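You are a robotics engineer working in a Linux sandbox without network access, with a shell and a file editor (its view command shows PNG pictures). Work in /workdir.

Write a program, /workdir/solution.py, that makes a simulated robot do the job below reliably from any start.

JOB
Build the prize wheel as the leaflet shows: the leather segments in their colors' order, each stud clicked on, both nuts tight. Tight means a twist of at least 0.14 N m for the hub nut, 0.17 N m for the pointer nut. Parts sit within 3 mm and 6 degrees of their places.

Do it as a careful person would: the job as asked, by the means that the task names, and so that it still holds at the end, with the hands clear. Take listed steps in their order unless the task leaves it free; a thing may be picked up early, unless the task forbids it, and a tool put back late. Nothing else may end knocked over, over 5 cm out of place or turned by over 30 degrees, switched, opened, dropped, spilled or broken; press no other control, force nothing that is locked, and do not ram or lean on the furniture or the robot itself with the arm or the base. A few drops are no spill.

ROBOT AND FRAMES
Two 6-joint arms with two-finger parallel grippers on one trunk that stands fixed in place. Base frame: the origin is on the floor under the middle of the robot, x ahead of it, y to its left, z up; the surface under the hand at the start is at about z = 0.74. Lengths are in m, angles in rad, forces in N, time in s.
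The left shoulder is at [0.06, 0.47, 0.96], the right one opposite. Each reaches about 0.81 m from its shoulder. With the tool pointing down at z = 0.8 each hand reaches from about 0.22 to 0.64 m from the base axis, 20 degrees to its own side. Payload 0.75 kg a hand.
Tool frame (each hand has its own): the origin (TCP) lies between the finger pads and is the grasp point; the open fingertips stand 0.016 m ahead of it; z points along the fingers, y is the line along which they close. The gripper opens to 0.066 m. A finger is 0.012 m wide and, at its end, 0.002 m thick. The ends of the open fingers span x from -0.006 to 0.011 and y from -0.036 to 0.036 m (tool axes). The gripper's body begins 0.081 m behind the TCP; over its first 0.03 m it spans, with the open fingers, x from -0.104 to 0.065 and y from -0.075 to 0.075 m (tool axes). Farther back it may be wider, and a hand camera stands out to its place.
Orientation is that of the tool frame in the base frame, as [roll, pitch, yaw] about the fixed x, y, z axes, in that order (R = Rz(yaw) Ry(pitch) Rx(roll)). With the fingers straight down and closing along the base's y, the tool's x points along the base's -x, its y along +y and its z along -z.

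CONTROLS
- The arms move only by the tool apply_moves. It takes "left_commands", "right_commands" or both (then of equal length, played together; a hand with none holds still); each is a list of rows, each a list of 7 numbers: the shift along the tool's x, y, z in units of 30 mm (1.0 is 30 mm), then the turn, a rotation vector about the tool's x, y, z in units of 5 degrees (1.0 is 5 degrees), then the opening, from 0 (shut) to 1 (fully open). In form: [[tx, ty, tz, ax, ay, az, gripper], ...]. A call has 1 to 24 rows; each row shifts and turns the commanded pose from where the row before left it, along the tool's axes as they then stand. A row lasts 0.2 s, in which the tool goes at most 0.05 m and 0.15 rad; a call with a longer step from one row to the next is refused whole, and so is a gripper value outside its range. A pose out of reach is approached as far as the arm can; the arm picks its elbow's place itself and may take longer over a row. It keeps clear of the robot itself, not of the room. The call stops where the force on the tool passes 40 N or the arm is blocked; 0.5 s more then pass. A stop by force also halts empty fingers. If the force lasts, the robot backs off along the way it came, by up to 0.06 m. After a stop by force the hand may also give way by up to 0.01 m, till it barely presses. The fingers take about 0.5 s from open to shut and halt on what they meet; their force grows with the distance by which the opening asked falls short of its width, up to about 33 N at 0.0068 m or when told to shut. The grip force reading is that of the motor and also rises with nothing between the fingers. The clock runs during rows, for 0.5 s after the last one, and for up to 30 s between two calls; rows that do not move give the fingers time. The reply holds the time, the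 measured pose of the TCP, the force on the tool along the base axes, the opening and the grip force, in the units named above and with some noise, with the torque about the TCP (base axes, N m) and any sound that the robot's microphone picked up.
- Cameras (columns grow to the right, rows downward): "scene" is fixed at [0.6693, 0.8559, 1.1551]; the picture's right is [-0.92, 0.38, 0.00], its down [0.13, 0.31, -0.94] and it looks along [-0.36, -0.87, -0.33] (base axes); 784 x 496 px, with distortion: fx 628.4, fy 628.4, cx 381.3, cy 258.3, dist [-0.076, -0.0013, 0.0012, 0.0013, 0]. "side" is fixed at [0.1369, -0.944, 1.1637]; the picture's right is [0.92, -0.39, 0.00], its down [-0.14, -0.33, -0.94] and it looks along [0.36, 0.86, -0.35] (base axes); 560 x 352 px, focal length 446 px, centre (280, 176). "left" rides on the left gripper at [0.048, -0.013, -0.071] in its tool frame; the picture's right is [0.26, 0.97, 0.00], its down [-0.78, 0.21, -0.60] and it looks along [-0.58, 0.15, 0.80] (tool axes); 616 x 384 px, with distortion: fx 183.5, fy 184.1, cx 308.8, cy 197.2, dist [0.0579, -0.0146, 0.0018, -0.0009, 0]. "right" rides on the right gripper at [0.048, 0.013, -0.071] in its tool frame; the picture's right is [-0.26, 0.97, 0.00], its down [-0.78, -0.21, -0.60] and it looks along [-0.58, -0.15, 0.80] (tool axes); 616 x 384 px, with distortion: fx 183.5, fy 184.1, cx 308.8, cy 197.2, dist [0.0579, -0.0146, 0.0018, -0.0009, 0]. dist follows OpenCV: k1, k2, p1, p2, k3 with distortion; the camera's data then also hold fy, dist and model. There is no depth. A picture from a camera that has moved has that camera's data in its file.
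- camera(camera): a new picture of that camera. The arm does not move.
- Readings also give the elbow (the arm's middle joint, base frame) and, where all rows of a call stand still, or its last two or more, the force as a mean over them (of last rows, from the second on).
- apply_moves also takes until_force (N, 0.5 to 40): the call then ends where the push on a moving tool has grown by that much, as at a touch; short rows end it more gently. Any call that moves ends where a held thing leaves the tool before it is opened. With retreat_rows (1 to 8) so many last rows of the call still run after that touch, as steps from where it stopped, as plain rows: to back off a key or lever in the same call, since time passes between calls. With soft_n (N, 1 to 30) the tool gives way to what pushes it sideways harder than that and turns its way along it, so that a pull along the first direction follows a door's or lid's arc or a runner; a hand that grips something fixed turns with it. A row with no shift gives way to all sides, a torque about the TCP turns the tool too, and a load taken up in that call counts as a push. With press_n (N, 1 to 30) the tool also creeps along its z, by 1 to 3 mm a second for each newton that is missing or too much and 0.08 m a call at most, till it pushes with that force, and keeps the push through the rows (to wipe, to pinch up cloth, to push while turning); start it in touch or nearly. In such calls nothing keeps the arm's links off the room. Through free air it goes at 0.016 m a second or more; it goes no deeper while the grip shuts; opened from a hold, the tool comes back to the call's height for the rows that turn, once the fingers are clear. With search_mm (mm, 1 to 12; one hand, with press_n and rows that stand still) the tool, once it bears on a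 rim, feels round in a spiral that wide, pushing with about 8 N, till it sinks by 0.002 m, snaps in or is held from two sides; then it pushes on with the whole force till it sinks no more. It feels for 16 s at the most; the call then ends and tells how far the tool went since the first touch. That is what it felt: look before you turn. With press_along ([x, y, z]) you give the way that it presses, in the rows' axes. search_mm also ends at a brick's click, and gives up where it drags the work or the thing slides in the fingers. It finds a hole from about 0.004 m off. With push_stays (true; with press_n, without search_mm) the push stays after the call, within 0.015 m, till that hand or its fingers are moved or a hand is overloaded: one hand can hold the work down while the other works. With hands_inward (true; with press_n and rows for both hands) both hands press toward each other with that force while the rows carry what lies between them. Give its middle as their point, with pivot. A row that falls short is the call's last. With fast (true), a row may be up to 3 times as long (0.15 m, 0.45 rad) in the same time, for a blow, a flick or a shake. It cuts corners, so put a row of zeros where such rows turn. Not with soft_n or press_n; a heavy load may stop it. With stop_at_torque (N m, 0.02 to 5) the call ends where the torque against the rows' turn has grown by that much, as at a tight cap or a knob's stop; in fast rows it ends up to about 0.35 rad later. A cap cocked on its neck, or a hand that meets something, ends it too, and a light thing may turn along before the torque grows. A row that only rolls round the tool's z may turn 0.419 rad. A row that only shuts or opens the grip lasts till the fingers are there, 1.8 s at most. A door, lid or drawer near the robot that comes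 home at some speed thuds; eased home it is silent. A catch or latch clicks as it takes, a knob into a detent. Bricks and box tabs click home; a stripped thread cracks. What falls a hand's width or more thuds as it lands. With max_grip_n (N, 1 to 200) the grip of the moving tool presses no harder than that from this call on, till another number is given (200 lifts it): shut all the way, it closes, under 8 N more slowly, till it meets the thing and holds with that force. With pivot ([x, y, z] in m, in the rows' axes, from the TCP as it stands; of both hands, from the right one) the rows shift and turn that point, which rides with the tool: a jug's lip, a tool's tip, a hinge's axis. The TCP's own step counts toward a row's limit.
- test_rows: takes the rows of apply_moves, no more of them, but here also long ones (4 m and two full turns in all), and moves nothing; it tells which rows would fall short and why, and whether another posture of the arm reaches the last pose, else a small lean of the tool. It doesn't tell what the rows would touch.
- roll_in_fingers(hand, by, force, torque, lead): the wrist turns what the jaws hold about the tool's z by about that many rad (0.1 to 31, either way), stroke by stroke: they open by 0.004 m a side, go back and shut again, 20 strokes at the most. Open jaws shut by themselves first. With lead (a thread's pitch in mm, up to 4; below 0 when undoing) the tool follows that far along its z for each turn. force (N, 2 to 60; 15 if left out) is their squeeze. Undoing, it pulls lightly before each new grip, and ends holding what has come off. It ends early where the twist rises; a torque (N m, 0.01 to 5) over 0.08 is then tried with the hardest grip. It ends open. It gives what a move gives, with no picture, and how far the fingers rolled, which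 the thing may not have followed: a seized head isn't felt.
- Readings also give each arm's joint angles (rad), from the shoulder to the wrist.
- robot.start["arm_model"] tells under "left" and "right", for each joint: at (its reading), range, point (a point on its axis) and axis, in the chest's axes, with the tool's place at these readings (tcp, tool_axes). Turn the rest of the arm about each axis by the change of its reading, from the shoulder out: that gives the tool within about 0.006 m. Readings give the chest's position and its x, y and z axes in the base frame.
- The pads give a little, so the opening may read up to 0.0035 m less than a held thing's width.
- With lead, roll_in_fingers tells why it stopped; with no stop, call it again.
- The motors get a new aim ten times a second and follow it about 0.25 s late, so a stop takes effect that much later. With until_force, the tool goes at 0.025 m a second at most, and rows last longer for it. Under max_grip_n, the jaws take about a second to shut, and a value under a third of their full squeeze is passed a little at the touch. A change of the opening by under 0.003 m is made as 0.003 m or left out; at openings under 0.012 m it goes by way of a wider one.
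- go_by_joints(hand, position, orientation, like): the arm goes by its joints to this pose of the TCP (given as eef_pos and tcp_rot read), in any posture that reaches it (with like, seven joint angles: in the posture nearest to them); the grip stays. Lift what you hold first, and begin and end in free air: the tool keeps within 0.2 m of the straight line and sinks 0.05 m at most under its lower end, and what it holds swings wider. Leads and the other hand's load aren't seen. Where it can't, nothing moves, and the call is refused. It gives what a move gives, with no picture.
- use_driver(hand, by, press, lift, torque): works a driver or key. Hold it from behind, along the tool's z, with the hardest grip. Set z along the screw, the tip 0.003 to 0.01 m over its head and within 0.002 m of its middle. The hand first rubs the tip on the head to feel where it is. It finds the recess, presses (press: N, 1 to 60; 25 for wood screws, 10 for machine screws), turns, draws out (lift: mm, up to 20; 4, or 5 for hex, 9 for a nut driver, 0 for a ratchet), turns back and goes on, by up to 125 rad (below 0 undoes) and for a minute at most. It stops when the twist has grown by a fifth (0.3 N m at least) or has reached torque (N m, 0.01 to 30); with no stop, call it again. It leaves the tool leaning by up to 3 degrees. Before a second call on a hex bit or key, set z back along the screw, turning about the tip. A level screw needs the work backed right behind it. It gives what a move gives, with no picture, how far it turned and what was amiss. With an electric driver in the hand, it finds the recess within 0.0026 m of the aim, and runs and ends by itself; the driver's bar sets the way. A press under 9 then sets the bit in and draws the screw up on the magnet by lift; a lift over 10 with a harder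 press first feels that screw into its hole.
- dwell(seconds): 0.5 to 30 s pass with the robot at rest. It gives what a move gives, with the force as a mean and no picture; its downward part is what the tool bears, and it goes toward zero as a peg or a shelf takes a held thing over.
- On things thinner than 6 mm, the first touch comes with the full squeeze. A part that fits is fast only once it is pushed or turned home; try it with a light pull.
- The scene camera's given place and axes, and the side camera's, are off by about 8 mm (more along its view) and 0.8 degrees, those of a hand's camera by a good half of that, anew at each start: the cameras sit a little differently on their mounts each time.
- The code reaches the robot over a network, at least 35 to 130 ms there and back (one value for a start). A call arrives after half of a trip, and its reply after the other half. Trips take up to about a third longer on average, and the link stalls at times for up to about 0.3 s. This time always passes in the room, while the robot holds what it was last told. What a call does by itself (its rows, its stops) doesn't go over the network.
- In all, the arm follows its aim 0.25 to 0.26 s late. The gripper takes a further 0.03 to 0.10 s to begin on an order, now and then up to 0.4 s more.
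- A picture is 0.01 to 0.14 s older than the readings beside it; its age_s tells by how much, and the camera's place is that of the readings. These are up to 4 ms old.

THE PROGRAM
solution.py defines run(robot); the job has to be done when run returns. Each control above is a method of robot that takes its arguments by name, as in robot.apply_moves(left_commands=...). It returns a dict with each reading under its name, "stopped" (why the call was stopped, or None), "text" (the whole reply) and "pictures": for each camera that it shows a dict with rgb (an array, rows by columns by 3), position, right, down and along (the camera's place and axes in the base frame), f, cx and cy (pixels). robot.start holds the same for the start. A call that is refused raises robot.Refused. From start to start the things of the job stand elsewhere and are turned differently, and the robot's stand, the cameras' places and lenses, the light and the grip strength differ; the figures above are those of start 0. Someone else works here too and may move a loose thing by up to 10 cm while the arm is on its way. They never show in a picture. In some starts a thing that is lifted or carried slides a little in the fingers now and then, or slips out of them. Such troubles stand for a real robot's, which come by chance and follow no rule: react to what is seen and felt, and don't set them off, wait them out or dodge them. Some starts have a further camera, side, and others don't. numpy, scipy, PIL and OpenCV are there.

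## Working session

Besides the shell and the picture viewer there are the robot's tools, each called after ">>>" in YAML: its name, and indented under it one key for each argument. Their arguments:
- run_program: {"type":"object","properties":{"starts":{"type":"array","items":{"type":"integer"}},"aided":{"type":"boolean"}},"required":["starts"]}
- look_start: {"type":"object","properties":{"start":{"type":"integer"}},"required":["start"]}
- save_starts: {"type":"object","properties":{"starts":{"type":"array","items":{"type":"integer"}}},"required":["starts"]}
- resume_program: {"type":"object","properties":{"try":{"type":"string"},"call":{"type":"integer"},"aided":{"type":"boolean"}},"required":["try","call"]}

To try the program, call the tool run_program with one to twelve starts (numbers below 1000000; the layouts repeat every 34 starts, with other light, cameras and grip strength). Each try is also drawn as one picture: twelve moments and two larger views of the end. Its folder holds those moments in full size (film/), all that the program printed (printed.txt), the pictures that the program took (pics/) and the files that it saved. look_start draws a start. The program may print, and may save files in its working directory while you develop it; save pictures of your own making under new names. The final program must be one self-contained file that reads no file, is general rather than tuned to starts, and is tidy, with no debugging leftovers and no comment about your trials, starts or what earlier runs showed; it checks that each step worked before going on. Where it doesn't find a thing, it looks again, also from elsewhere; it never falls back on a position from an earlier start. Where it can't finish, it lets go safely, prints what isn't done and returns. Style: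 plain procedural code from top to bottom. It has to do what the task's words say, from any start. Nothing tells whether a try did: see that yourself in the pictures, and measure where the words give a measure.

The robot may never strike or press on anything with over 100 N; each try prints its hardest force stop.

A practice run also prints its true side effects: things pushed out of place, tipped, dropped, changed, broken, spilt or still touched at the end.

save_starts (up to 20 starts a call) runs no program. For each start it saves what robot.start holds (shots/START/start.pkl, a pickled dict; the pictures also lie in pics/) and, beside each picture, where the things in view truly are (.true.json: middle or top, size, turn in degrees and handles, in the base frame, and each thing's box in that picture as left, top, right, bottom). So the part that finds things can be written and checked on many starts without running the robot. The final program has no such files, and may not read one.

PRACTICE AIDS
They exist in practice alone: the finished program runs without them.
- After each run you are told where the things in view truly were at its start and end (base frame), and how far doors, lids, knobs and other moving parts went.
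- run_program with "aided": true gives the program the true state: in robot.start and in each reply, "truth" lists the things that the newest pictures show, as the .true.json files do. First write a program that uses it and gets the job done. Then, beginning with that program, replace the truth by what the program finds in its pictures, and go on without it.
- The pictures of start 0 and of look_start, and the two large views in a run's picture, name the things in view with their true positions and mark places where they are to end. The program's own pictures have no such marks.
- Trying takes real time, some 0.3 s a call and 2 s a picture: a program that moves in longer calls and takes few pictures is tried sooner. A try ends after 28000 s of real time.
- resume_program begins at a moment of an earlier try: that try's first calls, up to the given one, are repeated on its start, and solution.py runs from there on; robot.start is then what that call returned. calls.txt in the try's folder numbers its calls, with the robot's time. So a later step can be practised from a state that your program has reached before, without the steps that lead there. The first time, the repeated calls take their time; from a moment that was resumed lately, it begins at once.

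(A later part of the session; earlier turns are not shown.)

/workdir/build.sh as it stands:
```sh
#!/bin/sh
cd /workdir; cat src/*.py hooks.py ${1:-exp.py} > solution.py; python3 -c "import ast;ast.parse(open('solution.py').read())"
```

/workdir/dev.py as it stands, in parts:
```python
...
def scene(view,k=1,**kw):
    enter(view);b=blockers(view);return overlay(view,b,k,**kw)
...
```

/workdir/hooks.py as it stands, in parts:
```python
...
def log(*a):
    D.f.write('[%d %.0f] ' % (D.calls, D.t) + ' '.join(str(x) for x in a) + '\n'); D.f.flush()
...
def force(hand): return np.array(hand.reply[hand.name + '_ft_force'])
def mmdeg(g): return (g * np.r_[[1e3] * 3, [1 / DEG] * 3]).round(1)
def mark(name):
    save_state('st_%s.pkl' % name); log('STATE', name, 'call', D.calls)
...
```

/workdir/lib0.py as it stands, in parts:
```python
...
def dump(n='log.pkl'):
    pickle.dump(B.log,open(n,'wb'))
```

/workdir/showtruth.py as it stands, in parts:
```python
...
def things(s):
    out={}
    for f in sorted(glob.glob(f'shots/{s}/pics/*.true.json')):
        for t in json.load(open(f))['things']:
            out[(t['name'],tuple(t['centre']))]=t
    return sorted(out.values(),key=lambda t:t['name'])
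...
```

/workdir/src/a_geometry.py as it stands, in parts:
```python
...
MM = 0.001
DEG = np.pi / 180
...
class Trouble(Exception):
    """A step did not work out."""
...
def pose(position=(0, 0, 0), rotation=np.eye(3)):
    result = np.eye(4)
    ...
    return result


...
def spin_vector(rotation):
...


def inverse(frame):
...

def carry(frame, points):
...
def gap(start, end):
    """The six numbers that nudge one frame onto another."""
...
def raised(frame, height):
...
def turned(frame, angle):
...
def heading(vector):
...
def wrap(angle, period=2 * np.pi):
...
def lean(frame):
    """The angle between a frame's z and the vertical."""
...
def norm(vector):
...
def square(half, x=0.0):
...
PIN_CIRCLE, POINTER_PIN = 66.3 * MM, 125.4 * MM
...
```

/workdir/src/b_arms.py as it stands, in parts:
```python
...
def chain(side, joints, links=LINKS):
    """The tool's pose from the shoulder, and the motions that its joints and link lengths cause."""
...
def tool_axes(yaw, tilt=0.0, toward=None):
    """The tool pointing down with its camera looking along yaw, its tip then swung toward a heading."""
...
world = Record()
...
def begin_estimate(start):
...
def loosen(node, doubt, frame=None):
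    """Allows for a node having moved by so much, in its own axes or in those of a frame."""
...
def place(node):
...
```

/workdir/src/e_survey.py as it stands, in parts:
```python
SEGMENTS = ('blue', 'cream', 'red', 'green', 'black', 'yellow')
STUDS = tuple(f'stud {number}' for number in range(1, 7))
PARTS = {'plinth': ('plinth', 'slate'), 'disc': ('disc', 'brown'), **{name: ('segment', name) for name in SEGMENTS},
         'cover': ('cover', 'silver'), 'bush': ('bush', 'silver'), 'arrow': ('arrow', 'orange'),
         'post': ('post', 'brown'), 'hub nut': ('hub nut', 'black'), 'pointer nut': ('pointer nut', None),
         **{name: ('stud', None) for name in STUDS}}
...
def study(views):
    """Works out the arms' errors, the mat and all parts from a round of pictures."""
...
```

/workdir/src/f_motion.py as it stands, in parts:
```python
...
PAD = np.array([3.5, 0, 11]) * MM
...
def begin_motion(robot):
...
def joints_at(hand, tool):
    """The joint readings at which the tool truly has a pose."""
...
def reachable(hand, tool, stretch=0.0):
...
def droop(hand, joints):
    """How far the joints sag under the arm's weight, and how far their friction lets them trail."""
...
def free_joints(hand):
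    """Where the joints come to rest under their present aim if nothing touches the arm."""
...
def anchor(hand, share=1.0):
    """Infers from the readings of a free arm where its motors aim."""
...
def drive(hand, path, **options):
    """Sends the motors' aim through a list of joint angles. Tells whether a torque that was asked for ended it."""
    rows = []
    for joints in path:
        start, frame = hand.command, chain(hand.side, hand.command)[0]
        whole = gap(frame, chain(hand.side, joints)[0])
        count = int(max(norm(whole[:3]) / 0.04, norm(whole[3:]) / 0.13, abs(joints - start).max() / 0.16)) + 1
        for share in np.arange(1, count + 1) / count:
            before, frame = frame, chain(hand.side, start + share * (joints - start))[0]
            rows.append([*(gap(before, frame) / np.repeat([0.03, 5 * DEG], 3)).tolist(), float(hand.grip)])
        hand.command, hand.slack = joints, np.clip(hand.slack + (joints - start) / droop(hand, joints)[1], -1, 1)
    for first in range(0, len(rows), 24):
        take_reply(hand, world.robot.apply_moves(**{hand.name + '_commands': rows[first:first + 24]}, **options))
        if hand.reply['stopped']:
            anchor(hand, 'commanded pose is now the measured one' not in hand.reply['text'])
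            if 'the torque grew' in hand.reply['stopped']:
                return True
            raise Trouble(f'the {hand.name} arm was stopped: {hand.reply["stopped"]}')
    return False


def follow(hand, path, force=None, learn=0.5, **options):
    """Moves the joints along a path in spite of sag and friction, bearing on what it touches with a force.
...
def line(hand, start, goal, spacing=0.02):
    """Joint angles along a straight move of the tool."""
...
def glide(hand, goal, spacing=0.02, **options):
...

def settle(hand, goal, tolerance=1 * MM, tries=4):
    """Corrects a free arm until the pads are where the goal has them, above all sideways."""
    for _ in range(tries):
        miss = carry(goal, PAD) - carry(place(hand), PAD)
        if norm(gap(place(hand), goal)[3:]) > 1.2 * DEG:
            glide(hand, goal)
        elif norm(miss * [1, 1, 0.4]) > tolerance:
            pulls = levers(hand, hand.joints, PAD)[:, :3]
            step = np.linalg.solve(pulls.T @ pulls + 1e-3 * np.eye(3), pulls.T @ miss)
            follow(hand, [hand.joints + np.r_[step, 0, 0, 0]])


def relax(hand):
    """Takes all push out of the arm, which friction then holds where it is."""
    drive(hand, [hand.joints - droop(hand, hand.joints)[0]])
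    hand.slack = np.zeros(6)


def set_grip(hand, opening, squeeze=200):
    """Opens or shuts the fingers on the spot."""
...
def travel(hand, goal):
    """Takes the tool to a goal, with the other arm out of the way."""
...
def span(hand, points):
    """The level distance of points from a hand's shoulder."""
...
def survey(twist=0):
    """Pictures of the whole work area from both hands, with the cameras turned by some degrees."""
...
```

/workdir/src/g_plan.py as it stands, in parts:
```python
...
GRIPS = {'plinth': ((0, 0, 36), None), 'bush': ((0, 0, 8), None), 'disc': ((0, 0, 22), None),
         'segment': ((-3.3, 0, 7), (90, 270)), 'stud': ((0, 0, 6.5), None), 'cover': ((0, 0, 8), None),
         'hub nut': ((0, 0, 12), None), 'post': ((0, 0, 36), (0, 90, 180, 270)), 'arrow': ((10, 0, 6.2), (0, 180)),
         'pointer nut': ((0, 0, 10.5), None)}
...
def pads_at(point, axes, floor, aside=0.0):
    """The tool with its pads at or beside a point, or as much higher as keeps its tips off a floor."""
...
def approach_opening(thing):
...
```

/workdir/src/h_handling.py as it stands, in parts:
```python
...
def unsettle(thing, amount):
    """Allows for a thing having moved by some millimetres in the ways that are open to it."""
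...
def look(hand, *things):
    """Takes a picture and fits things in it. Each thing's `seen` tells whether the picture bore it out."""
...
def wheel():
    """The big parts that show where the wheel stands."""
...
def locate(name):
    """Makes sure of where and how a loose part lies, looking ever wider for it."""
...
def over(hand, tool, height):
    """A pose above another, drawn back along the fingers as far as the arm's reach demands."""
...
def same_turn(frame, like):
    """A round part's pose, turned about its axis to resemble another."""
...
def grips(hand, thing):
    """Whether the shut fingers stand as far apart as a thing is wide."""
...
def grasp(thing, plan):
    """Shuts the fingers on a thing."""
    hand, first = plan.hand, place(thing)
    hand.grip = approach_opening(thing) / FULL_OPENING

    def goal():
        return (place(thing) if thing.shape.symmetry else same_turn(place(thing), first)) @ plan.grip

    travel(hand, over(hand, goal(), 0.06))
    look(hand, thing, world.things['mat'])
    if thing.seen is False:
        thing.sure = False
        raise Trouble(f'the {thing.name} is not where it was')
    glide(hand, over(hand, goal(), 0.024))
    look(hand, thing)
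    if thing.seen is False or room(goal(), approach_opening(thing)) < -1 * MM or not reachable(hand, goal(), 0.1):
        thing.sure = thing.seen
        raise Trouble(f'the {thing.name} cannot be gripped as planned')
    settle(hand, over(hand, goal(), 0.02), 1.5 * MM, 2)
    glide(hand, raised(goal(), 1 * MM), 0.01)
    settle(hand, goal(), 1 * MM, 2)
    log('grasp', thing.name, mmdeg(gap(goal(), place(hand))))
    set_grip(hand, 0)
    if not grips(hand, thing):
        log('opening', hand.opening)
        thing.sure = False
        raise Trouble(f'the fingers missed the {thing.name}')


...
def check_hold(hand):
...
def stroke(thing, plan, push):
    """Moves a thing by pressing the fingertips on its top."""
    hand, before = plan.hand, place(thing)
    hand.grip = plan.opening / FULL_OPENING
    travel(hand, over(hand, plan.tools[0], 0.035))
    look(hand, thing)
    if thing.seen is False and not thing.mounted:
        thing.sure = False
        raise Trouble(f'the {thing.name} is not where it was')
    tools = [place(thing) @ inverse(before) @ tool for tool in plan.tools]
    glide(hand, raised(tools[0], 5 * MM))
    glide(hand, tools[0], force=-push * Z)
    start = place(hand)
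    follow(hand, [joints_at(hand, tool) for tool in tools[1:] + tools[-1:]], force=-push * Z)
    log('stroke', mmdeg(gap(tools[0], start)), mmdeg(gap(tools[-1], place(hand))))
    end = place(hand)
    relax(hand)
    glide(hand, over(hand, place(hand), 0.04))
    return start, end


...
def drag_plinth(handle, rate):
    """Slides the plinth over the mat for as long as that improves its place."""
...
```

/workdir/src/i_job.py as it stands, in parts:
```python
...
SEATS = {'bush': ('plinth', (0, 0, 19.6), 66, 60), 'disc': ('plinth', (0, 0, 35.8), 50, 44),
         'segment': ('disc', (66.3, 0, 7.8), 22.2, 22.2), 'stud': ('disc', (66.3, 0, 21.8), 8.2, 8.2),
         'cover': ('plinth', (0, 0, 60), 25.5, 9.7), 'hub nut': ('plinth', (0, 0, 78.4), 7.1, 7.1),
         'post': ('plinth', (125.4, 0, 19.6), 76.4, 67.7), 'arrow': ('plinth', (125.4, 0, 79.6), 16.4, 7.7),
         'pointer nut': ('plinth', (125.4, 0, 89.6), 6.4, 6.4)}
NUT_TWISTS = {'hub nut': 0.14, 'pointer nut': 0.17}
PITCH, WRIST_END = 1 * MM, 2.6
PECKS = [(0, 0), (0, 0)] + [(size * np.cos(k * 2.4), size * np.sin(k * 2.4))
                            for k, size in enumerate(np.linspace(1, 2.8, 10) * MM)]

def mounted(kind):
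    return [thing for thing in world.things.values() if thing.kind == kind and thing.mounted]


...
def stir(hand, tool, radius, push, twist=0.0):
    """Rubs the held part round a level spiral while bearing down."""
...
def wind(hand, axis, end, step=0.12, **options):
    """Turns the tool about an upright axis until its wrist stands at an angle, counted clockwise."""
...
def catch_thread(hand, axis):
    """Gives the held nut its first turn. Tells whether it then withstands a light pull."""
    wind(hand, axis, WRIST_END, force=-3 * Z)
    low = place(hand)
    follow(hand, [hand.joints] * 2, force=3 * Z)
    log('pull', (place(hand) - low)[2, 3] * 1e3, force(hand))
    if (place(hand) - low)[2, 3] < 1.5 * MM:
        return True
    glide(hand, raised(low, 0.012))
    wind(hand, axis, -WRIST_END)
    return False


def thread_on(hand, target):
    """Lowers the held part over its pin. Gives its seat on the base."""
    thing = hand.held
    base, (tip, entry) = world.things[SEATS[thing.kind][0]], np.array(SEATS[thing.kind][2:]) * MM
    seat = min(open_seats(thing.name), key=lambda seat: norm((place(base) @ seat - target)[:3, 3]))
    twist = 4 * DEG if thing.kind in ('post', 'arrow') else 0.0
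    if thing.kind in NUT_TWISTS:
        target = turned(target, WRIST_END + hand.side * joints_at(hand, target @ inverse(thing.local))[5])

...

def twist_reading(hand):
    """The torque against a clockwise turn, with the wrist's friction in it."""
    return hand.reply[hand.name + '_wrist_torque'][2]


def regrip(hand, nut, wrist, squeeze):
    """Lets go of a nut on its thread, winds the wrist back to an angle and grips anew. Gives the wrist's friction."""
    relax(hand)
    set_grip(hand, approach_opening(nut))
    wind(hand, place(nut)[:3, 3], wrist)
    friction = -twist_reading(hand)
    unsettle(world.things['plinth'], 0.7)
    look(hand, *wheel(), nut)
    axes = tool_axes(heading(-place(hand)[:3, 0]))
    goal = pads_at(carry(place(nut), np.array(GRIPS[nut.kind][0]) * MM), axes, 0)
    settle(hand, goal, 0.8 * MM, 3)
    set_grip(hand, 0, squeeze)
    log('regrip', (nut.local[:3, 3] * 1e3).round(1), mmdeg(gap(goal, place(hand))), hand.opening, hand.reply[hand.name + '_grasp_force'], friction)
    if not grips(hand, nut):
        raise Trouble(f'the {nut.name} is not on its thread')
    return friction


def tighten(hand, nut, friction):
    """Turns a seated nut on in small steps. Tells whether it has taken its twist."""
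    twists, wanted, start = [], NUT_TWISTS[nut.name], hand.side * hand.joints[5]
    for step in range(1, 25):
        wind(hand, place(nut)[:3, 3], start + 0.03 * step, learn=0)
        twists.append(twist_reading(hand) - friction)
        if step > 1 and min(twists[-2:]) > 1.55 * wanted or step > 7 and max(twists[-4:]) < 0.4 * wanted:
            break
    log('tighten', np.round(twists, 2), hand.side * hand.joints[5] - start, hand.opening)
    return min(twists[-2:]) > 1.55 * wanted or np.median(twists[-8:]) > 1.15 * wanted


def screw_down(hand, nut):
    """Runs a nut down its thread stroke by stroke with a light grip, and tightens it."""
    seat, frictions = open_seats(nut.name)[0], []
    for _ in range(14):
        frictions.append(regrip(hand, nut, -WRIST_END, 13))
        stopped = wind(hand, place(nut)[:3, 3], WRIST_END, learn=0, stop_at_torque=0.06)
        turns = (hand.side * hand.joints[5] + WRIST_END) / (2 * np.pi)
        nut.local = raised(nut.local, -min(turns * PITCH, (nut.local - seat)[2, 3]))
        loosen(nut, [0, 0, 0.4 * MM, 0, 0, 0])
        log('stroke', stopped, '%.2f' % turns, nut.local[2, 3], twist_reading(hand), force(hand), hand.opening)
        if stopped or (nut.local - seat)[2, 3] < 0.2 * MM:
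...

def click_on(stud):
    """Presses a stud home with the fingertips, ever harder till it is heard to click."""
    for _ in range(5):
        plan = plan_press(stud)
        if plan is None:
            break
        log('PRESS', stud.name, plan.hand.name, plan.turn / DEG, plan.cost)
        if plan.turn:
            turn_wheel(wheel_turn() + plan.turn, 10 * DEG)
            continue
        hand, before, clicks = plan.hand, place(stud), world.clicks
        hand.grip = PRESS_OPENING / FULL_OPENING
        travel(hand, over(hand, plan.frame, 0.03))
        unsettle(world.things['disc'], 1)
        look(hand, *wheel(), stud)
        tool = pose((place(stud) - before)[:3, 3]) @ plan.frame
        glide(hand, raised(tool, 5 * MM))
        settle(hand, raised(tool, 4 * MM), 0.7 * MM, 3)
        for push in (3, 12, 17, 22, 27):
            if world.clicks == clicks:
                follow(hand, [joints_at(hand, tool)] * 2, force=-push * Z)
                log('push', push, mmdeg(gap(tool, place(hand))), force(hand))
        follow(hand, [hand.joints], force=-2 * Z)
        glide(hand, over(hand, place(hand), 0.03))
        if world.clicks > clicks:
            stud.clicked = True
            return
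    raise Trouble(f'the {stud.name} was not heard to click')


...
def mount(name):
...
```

View /workdir/v/a.png

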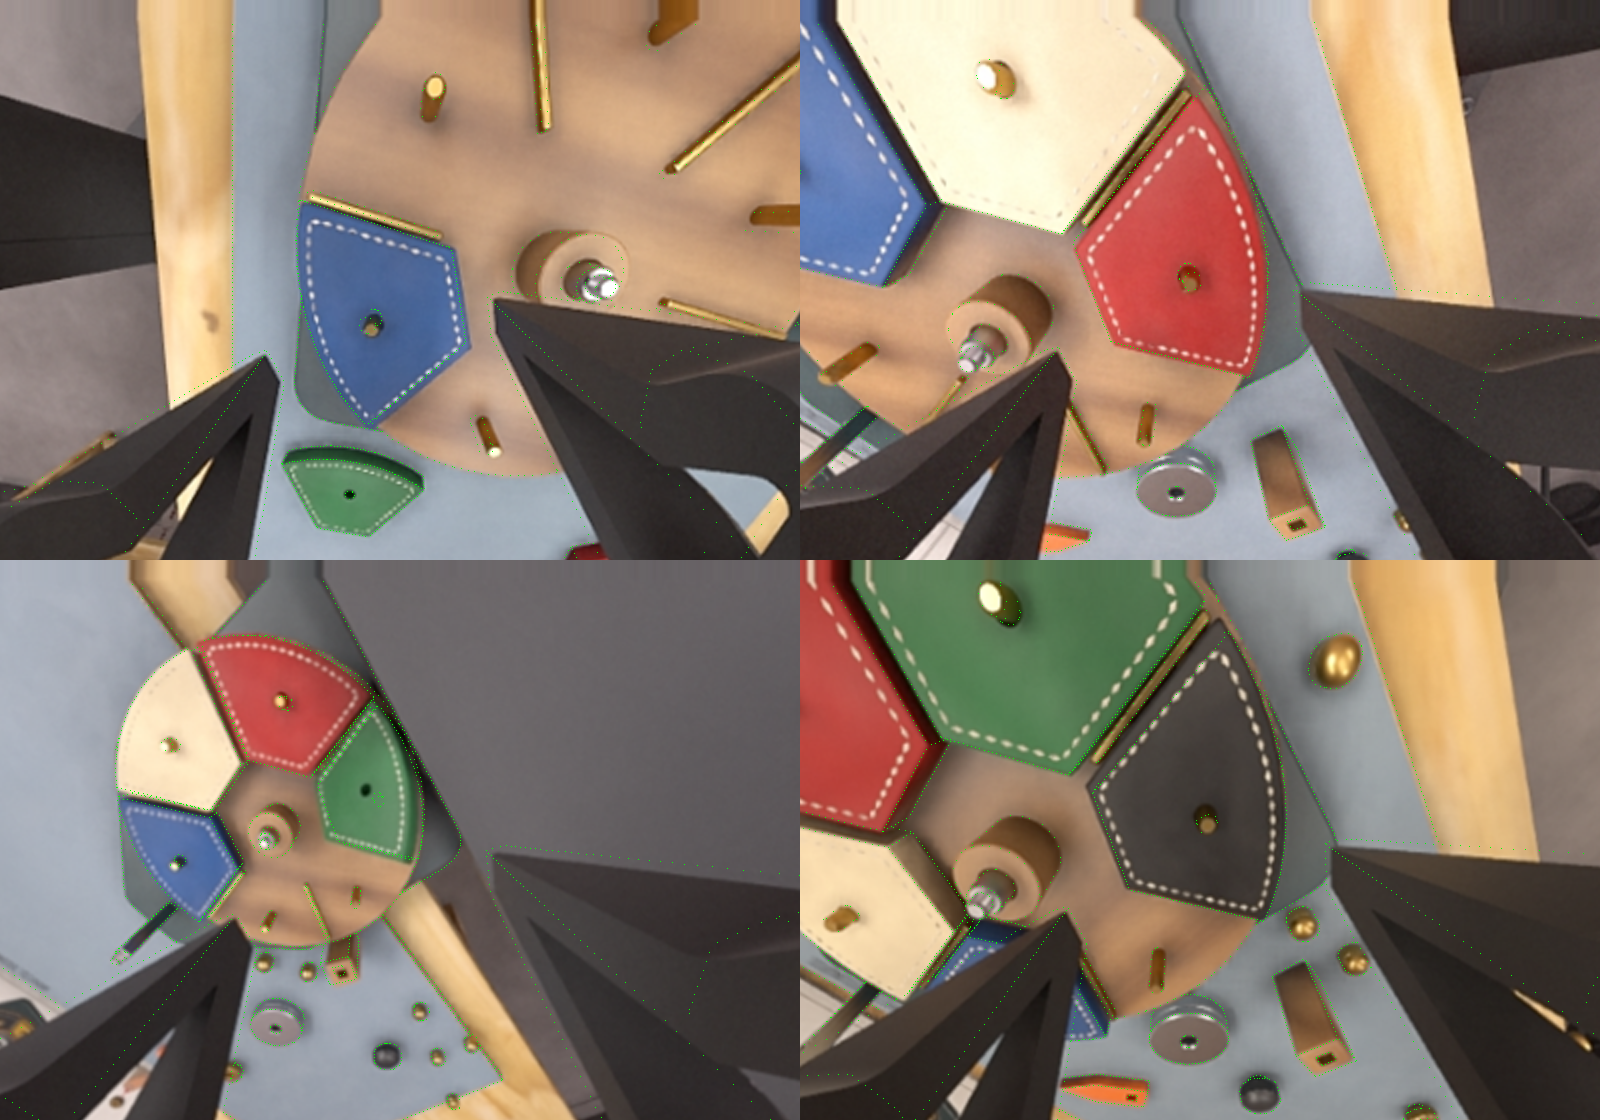

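```bash
cd /workdir && rm -rf src_v2 && cp -r src src_v2 && python3 - <<'EOF'
import re
def sub(path, old, new, count=1):
    s=open(path).read(); assert old in s, (path, old[:60]); open(path,'w').write(s.replace(old,new,count))
def cut(path, start, end, new):
    s=open(path).read(); i=s.index(start); j=s.index(end,i) if end else len(s); open(path,'w').write(s[:i]+new+s[j:])
f='src/f_motion.py'
cut(f,'def settle(','def relax(','''def poise(hand, goal, onward, tolerance, tries=3):
    """Brings a free tool to a goal, each joint coming from the side that suits going on to another pose."""
    joints = joints_at(hand, goal)
    ways = np.where(joints_at(hand, onward) - joints < -1e-3, -1, 1)
    run_up = joints - ways * droop(hand, joints)[1] * [1, 0.5, 1, 1, 1, 1]
    path = line(hand, place(hand), goal)
    for _ in range(tries):
        follow(hand, path + [run_up, run_up, joints], learn=0)
        path, miss = [], carry(place(hand), PAD) - carry(goal, PAD)
        log('poise', (miss * 1e3).round(1))
        if miss[2] > 7 * MM:
            raise Trouble(f'something is in the way of the {hand.name} hand')
        anchor(hand)
        if norm(miss * [1, 1, 0.4]) < tolerance:
            return


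def creep(hand, shift):
    """Moves a poised tool on by a short shift, slowly and with no joint turning back."""
    step = joints_at(hand, pose(shift) @ place(hand)) - hand.joints
    shares = np.linspace(0, 1, int(norm(shift) / 0.004) + 2)[1:]
    follow(hand, free_joints(hand) + np.outer(shares, step), learn=0)


''')
sub(f,'''            if 'the torque grew' in hand.reply['stopped']:
                return True
''','''            if 'stop_at_torque' in options and 'limit' not in hand.reply['stopped']:
                return True
''')
sub(f,'''            raise Trouble(f'the {hand.name} arm was stopped: {hand.reply["stopped"]}')
''','''            raise Trouble(f'the {hand.name} arm was {hand.reply["stopped"]}')
        if 'out of reach' in hand.reply['text']:
            anchor(hand)
            raise Trouble(f'the {hand.name} arm cannot go where it should')
''')
h='src/h_handling.py'
sub(h,'''    settle(hand, over(hand, goal(), 0.02), 1.5 * MM, 2)
    glide(hand, raised(goal(), 1 * MM), 0.01)
    settle(hand, goal(), 1 * MM, 2)
''','''    above = over(hand, goal(), 0.02)
    poise(hand, above, goal(), 0.9 * MM)
    creep(hand, (goal() - above)[:3, 3] + (above - place(hand))[2, 3] * Z)
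''')
sub(h,'''        start = place(hand)
        path = line(hand, start, pose(plan.shift) @ start, 0.008)
        follow(hand, path + path[-1:], force=8 * plan.shift / norm(plan.shift) - 3 * Z)
        log('dragged', (place(hand) - start)[:3, 3], force(hand))
''','''        start, lag = place(hand), 0
        goal = pose(plan.shift) @ start
        for _ in range(4):
            path = np.array(line(hand, place(hand), goal, 0.008)) + lag
            follow(hand, [*path, path[-1]], force=2.5 * plan.shift / norm(plan.shift) - 2 * Z)
            log('dragged', (place(hand) - start)[:3, 3], force(hand))
            lag += joints_at(hand, goal) - hand.joints
            if norm((goal - place(hand))[:2, 3]) < 6 * MM:
                break
''')
j='src/i_job.py'
cut(j,'PECKS = [','def mounted(','''

''')
cut(j,'def thread_on(','def twist_reading(','''def next_aim(misses):
    """The likeliest place of a pin, given the places at which its part was held up."""
    spots = np.dstack(np.meshgrid(*[np.arange(-14, 15) * 0.25 * MM] * 2)).reshape(-1, 2)
    odds = np.exp(-0.5 * np.square(norm(spots) / (1.3 * MM)))
    for miss in misses:
        odds *= 1 - 0.75 * np.exp(-0.5 * np.square(norm(spots - miss) / (0.7 * MM)))
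    return spots[odds.argmax()]


def thread_on(hand, target):
    """Lowers the held part over its pin. Gives its seat on the base."""
    thing, clicks = hand.held, world.clicks
    base, (tip, entry) = world.things[SEATS[thing.kind][0]], np.array(SEATS[thing.kind][2:]) * MM
    seat = min(open_seats(thing.name), key=lambda seat: norm((place(base) @ seat - target)[:3, 3]))
    twist = 4 * DEG if thing.kind in ('post', 'arrow') else 0.0
    if thing.kind in NUT_TWISTS:
        target = turned(target, WRIST_END + hand.side * joints_at(hand, target @ inverse(thing.local))[5])

    def home():
        frame = same_turn(place(base) @ seat, target)
        if thing.shape.symmetry in (1, 4):
            turn = heading((inverse(place(base) @ seat) @ frame)[:3, 0])
            frame = turned(frame, -wrap(turn, 2 * np.pi / thing.shape.symmetry))
        return frame

    def goal(height, aside=(0, 0)):
        return pose([*aside, height]) @ home() @ inverse(thing.local)

    def offset():
        return (place(thing) - home())[:3, 3]

    def inspect(doubt):
        unsettle(thing, doubt)
        unsettle(base, doubt)
        look(hand, thing, *wheel())
        check_hold(hand)

    def aim(aside):
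        for attempt in range(3):
            if not reachable(hand, goal(0), 0.15) or lean(place(thing) @ inverse(home())) > 25 * DEG:
                raise Trouble(f'the {thing.name} has slid in the fingers')
            poise(hand, goal(tip + 4.5 * MM, aside), goal(entry - 4.5 * MM, aside), 0.6 * MM)
            if attempt < 2:
                inspect(0.7 / (1 + 2 * attempt))
            if norm(offset()[:2] - aside) < 0.7 * MM and lean(place(thing) @ inverse(home())) < 2 * DEG:
                return

    def enters():
        creep(hand, (entry - 4.5 * MM - offset()[2]) * Z)
        log('touch', off())
        misses.append(offset()[:2])
        if thing.kind in NUT_TWISTS:
            return catch_thread(hand, place(thing)[:3, 3])
        for radius in (1.5 * MM, 3 * MM) if base.kind == 'plinth' else ():
            if offset()[2] > entry - 2.5 * MM:
                stir(hand, goal(entry - 2 * MM, misses[-1]), radius, 3, twist)
                log('stir', off(), force(hand))
        if offset()[2] < entry - 2.5 * MM:
            creep(hand, min(0, entry - 9 * MM - offset()[2]) * Z)
            log('bear', off())
        return offset()[2] < entry - min(6.5 * MM, 0.55 * entry)

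    def goes_home():
        for push in (2, 4, 7):
            glide(hand, goal(0), 0.008, force=-push * Z)
            log('lower', off(), force(hand))
            if offset()[2] > 2 * MM:
                stir(hand, goal(max(0, offset()[2] - 0.005)), 1.5 * MM, push, twist / 2)
                log('stir', off(), force(hand))
            if offset()[2] < 2 * MM:
                break
        inspect(1.5)
        log('check', off())
        return world.clicks > clicks or norm(offset()) < 4 * MM and lean(place(thing) @ inverse(home())) < 9 * DEG

    off = lambda: np.r_[(place(thing) - home())[:3, 3] * 1e3, spin_vector((place(thing) @ inverse(home()))[:3, :3]) / DEG].round(1)
    travel(hand, over(hand, goal(tip), 0.03))
    inspect(1.5)
    misses = []
    while len(misses) < 12:
        aim(next_aim(misses))
        log('ready', off())
        if enters() and (thing.kind in NUT_TWISTS or goes_home()):
            return seat
        glide(hand, raised(place(hand), tip + 6 * MM - offset()[2]), 0.006, learn=0)
    raise Trouble(f'the {thing.name} does not find its pin')


''')
sub(j,'''    glide(hand, raised(low, 0.012))
    wind(hand, axis, -WRIST_END)''','''    glide(hand, raised(low, 0.012))
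    wind(hand, axis, -WRIST_END)''')
cut(j,'def regrip(','def click_on(','''def regrip(hand, nut, wrist, squeeze):
    """Lets go of a nut on its thread, winds the wrist to an angle and grips anew. Gives the wrist's friction."""
    relax(hand)
    set_grip(hand, approach_opening(nut))
    wind(hand, place(nut)[:3, 3], wrist)
    friction = -twist_reading(hand)
    unsettle(world.things['plinth'], 0.7)
    look(hand, *wheel(), nut)
    axes = tool_axes(heading(-place(hand)[:3, 0]))
    goal = pads_at(carry(place(nut), np.array(GRIPS[nut.kind][0]) * MM), axes, 0)
    poise(hand, goal, raised(goal, -5 * MM), 0.8 * MM)
    set_grip(hand, 0, squeeze)
    log('regrip', (nut.local[:3, 3] * 1e3).round(1), mmdeg(gap(goal, place(hand))), hand.opening, hand.reply[hand.name + '_grasp_force'], friction)
    if not grips(hand, nut):
        nut.mounted = nut.sure = nut.seen is not False
        raise Trouble(f'the fingers missed the {nut.name}')
    return friction


def tighten(hand, nut, friction):
    """Turns a seated nut on in small steps, but not so far that it rolls out of the pads. Gives the twist it took."""
    twists, wanted, start = [0.0], NUT_TWISTS[nut.name], hand.side * hand.joints[5]
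    for step in range(1, 21):
        wind(hand, place(nut)[:3, 3], start + 0.03 * step, learn=0)
        twists.append(twist_reading(hand) - friction)
        smooth = np.convolve(twists, [0.5, 0.5], 'valid')
        loaded = np.maximum.accumulate(smooth) > 0.7 * wanted
        if smooth[-1] > 1.7 * wanted or loaded.sum() > 8 or step > 7 and smooth[-4:].max() < 0.5 * wanted:
            break
    log('tighten', np.round(twists, 2), hand.side * hand.joints[5] - start, hand.opening)
    return smooth.max()


def screw_down(hand, nut):
    """Runs a nut down its thread stroke by stroke with a light grip, and tightens it with the hardest."""
    seat, wanted, frictions, twists = open_seats(nut.name)[0], NUT_TWISTS[nut.name], [], []
    for _ in range(16):
        if twists:
            wrist = hand.side * hand.joints[5]
        else:
            frictions.append(regrip(hand, nut, -WRIST_END, 13))
            stopped = wind(hand, place(nut)[:3, 3], WRIST_END, learn=0, stop_at_torque=0.06)
            turns, wrist = (hand.side * hand.joints[5] + WRIST_END) / (2 * np.pi), -0.8
            nut.local = raised(nut.local, -min(turns * PITCH, (nut.local - seat)[2, 3]))
            loosen(nut, [0, 0, 0.4 * MM, 0, 0, 0])
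            log('stroke', stopped, '%.2f' % turns, nut.local[2, 3], twist_reading(hand), force(hand), hand.opening)
            if not stopped and (nut.local - seat)[2, 3] > 0.2 * MM:
                continue
        regrip(hand, nut, min(wrist, 1.5), 200)
        twist = tighten(hand, nut, np.median(frictions))
        if twists or twist > 0.7 * wanted:
            twists.append(twist)
        if twist > 1.7 * wanted or len(twists) > 2 and max(twists) > 1.2 * wanted:
            return
        if len(twists) > 4:
            twists = []
    raise Trouble(f'the {nut.name} does not get tight')


''')
sub(j,'''        glide(hand, raised(tool, 5 * MM))
        settle(hand, raised(tool, 4 * MM), 0.7 * MM, 3)
''','''        poise(hand, raised(tool, 5 * MM), tool, 0.7 * MM)
''')
sub(j,'''        log('PRESS', stud.name''','''        log('PRESS', stud.name''')
EOF
grep -n "settle(" src/*.py | grep -v unsettle
cat > exp.py <<'EOF'
def probe(robot):
    out = []
    for name, hand in world.hands.items():
        F0 = chain(hand.side, hand.command)[0]
        for z in (0.76, 0.82, 0.9):
            for y in (0.1, 0, -0.1, -0.2, -0.3, -0.4):
                for yaw, tilt, toward in ((0, 0, 0), (90, 0, 0), (180, 0, 0), (-90, 0, 0), (0, 30, 0), (0, 30, 60), (180, 30, 60), (90, 30, 60)):
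                    if name == 'left' and (z != 0.82 or tilt): continue
                    A = tool_axes(yaw * DEG * hand.side, tilt * DEG, toward * DEG * hand.side)
                    F1 = inverse(hand.shoulder) @ pose([0.33, y * hand.side, z], A); F2 = inverse(hand.shoulder) @ pose([0.08, y * hand.side, z], A)
                    rows = [[*(gap(a, b) / np.repeat([0.03, 5 * DEG], 3)).tolist(), 1.0] for a, b in ((F0, F1), (F1, F2))]
                    try: t = robot.test_rows(**{name + '_commands': rows})['text']
                    except Exception as e: t = 'EXC %s' % e
                    out.append((name, z, y, yaw, tilt, toward, t))
    pickle.dump(out, open('probe.pkl', 'wb'))
def experiment(robot):
    begin_estimate(robot.start); begin_motion(robot)
    study(survey()); T = world.things
    for name in PARTS:
        if name not in T: locate(name)
    mark('survey')
    if span(world.hands['left'], place(T['plinth'])[:3, 3]) > 0.7: drag_plinth(T['plinth'], near_both_arms)
    y = place(T['plinth'])[1, 3]
    if y < 0.0 and world.things['plinth'].local[0, 3] > 0 and span(world.hands['right'], carry(place(T['plinth']), POINTER_PIN * X)) < 0.55:
        for name in ('post', 'arrow', 'pointer nut'): mount(name)
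        probe(robot)
    else:
        for name in ('bush', 'disc') + SEGMENTS[:2]: mount(name)
        global open_seats
        all_seats = open_seats
        def open_seats(name):
            s = all_seats(name)
            return [x for x in s if any(norm((x - o.local)[:2, 3]) < 0.02 for o in mounted('segment'))] if 'stud' in name else s
        for name in STUDS[:2]: mount(name)
        mount('cover')
    log('DONE'); print('DONE')
EOF
./build.sh exp.py; python3 - <<'EOF'
import json,glob,numpy as np
for s in range(34):
    f=glob.glob(f'/workdir/shots/{s}/pics/*scene.true.json')+glob.glob(f'/workdir/shots/{s}/*scene.true.json')
    if not f: print(s,'none');continue
    T=json.load(open(f[0]));T=T if isinstance(T,list) else T.get('things',T)
    p=[t for t in T if 'plinth' in t['name']]
    print(s,p and (p[0]['centre'],p[0]['yaw']),end=' | ')
EOF
```

```text
0 ([0.478, -0.06, 0.8], -90.0) | 1 ([0.428, -0.06, 0.8], -90.0) | 2 ([0.477, 0.04, 0.8], -90.0) | 3 ([0.478, 0.04, 0.8], -90.0) | 4 ([0.478, -0.06, 0.8], -90.0) | 5 ([0.478, 0.04, 0.8], -90.0) | 6 ([0.428, -0.01, 0.8], -90.0) | 7 ([0.428, -0.06, 0.8], -90.0) | 8 ([0.478, -0.06, 0.8], -90.0) | 9 ([0.428, -0.16, 0.8], -90.0) | 10 ([0.478, -0.06, 0.8], -90.0) | 11 ([0.497, -0.066, 0.8], 91.0) | 12 ([0.478, 0.04, 0.8], -90.0) | 13 ([0.478, -0.11, 0.8], -90.0) | 14 ([0.478, -0.11, 0.8], -90.0) | 15 ([0.478, -0.06, 0.8], -90.0) | 16 ([0.428, -0.06, 0.8], -90.0) | 17 ([0.478, 0.04, 0.8], -90.0) | 18 ([0.385, -0.178, 0.8], -98.0) | 19 ([0.478, -0.06, 0.8], -90.0) | 20 ([0.478, -0.21, 0.8], -90.0) | 21 ([0.478, 0.04, 0.8], -90.0) | 22 ([0.478, 0.04, 0.8], -90.0) | 23 ([0.428, -0.01, 0.8], -90.0) | 24 ([0.528, -0.11, 0.8], -90.0) | 25 ([0.478, 0.04, 0.8], -90.0) | 26 ([0.478, -0.16, 0.8], -90.0) | 27 ([0.478, -0.06, 0.8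], -90.0) | 28 ([0.428, -0.01, 0.8], -90.0) | 29 ([0.525, -0.171, 0.8], -90.0) | 30 ([0.478, -0.06, 0.8], -90.0) | 31 ([0.497, -0.01, 0.8], -90.0) | 32 ([0.478, 0.04, 0.8], -90.0) | 33 ([0.478, -0.06, 0.8], -90.0) | 
```

```bash
cd /workdir && python3 - <<'EOF'
s=open('exp.py').read()
s=s.replace('''    if span(world.hands['left'], place(T['plinth'])[:3, 3]) > 0.7: drag_plinth(T['plinth'], near_both_arms)
    y = place(T['plinth'])[1, 3]
    if y < 0.0 and world.things['plinth'].local[0, 3] > 0 and span(world.hands['right'], carry(place(T['plinth']), POINTER_PIN * X)) < 0.55:
        for name in ('post', 'arrow', 'pointer nut'): mount(name)
        probe(robot)
''','''    y = place(T['plinth'])[1, 3]
    if y < -0.14:
        if place(T['plinth'])[0, 3] < 0.38: probe(robot)
        drag_plinth(T['plinth'], under_right_arm)
        for name in ('post', 'arrow', 'pointer nut'): mount(name)
''')
s=s.replace("        global open_seats\n        all_seats","        all_seats").replace("def experiment(robot):\n","def experiment(robot):\n    global open_seats\n")
open('exp.py','w').write(s)
EOF
./build.sh exp.py
```

```text
(no output)
```

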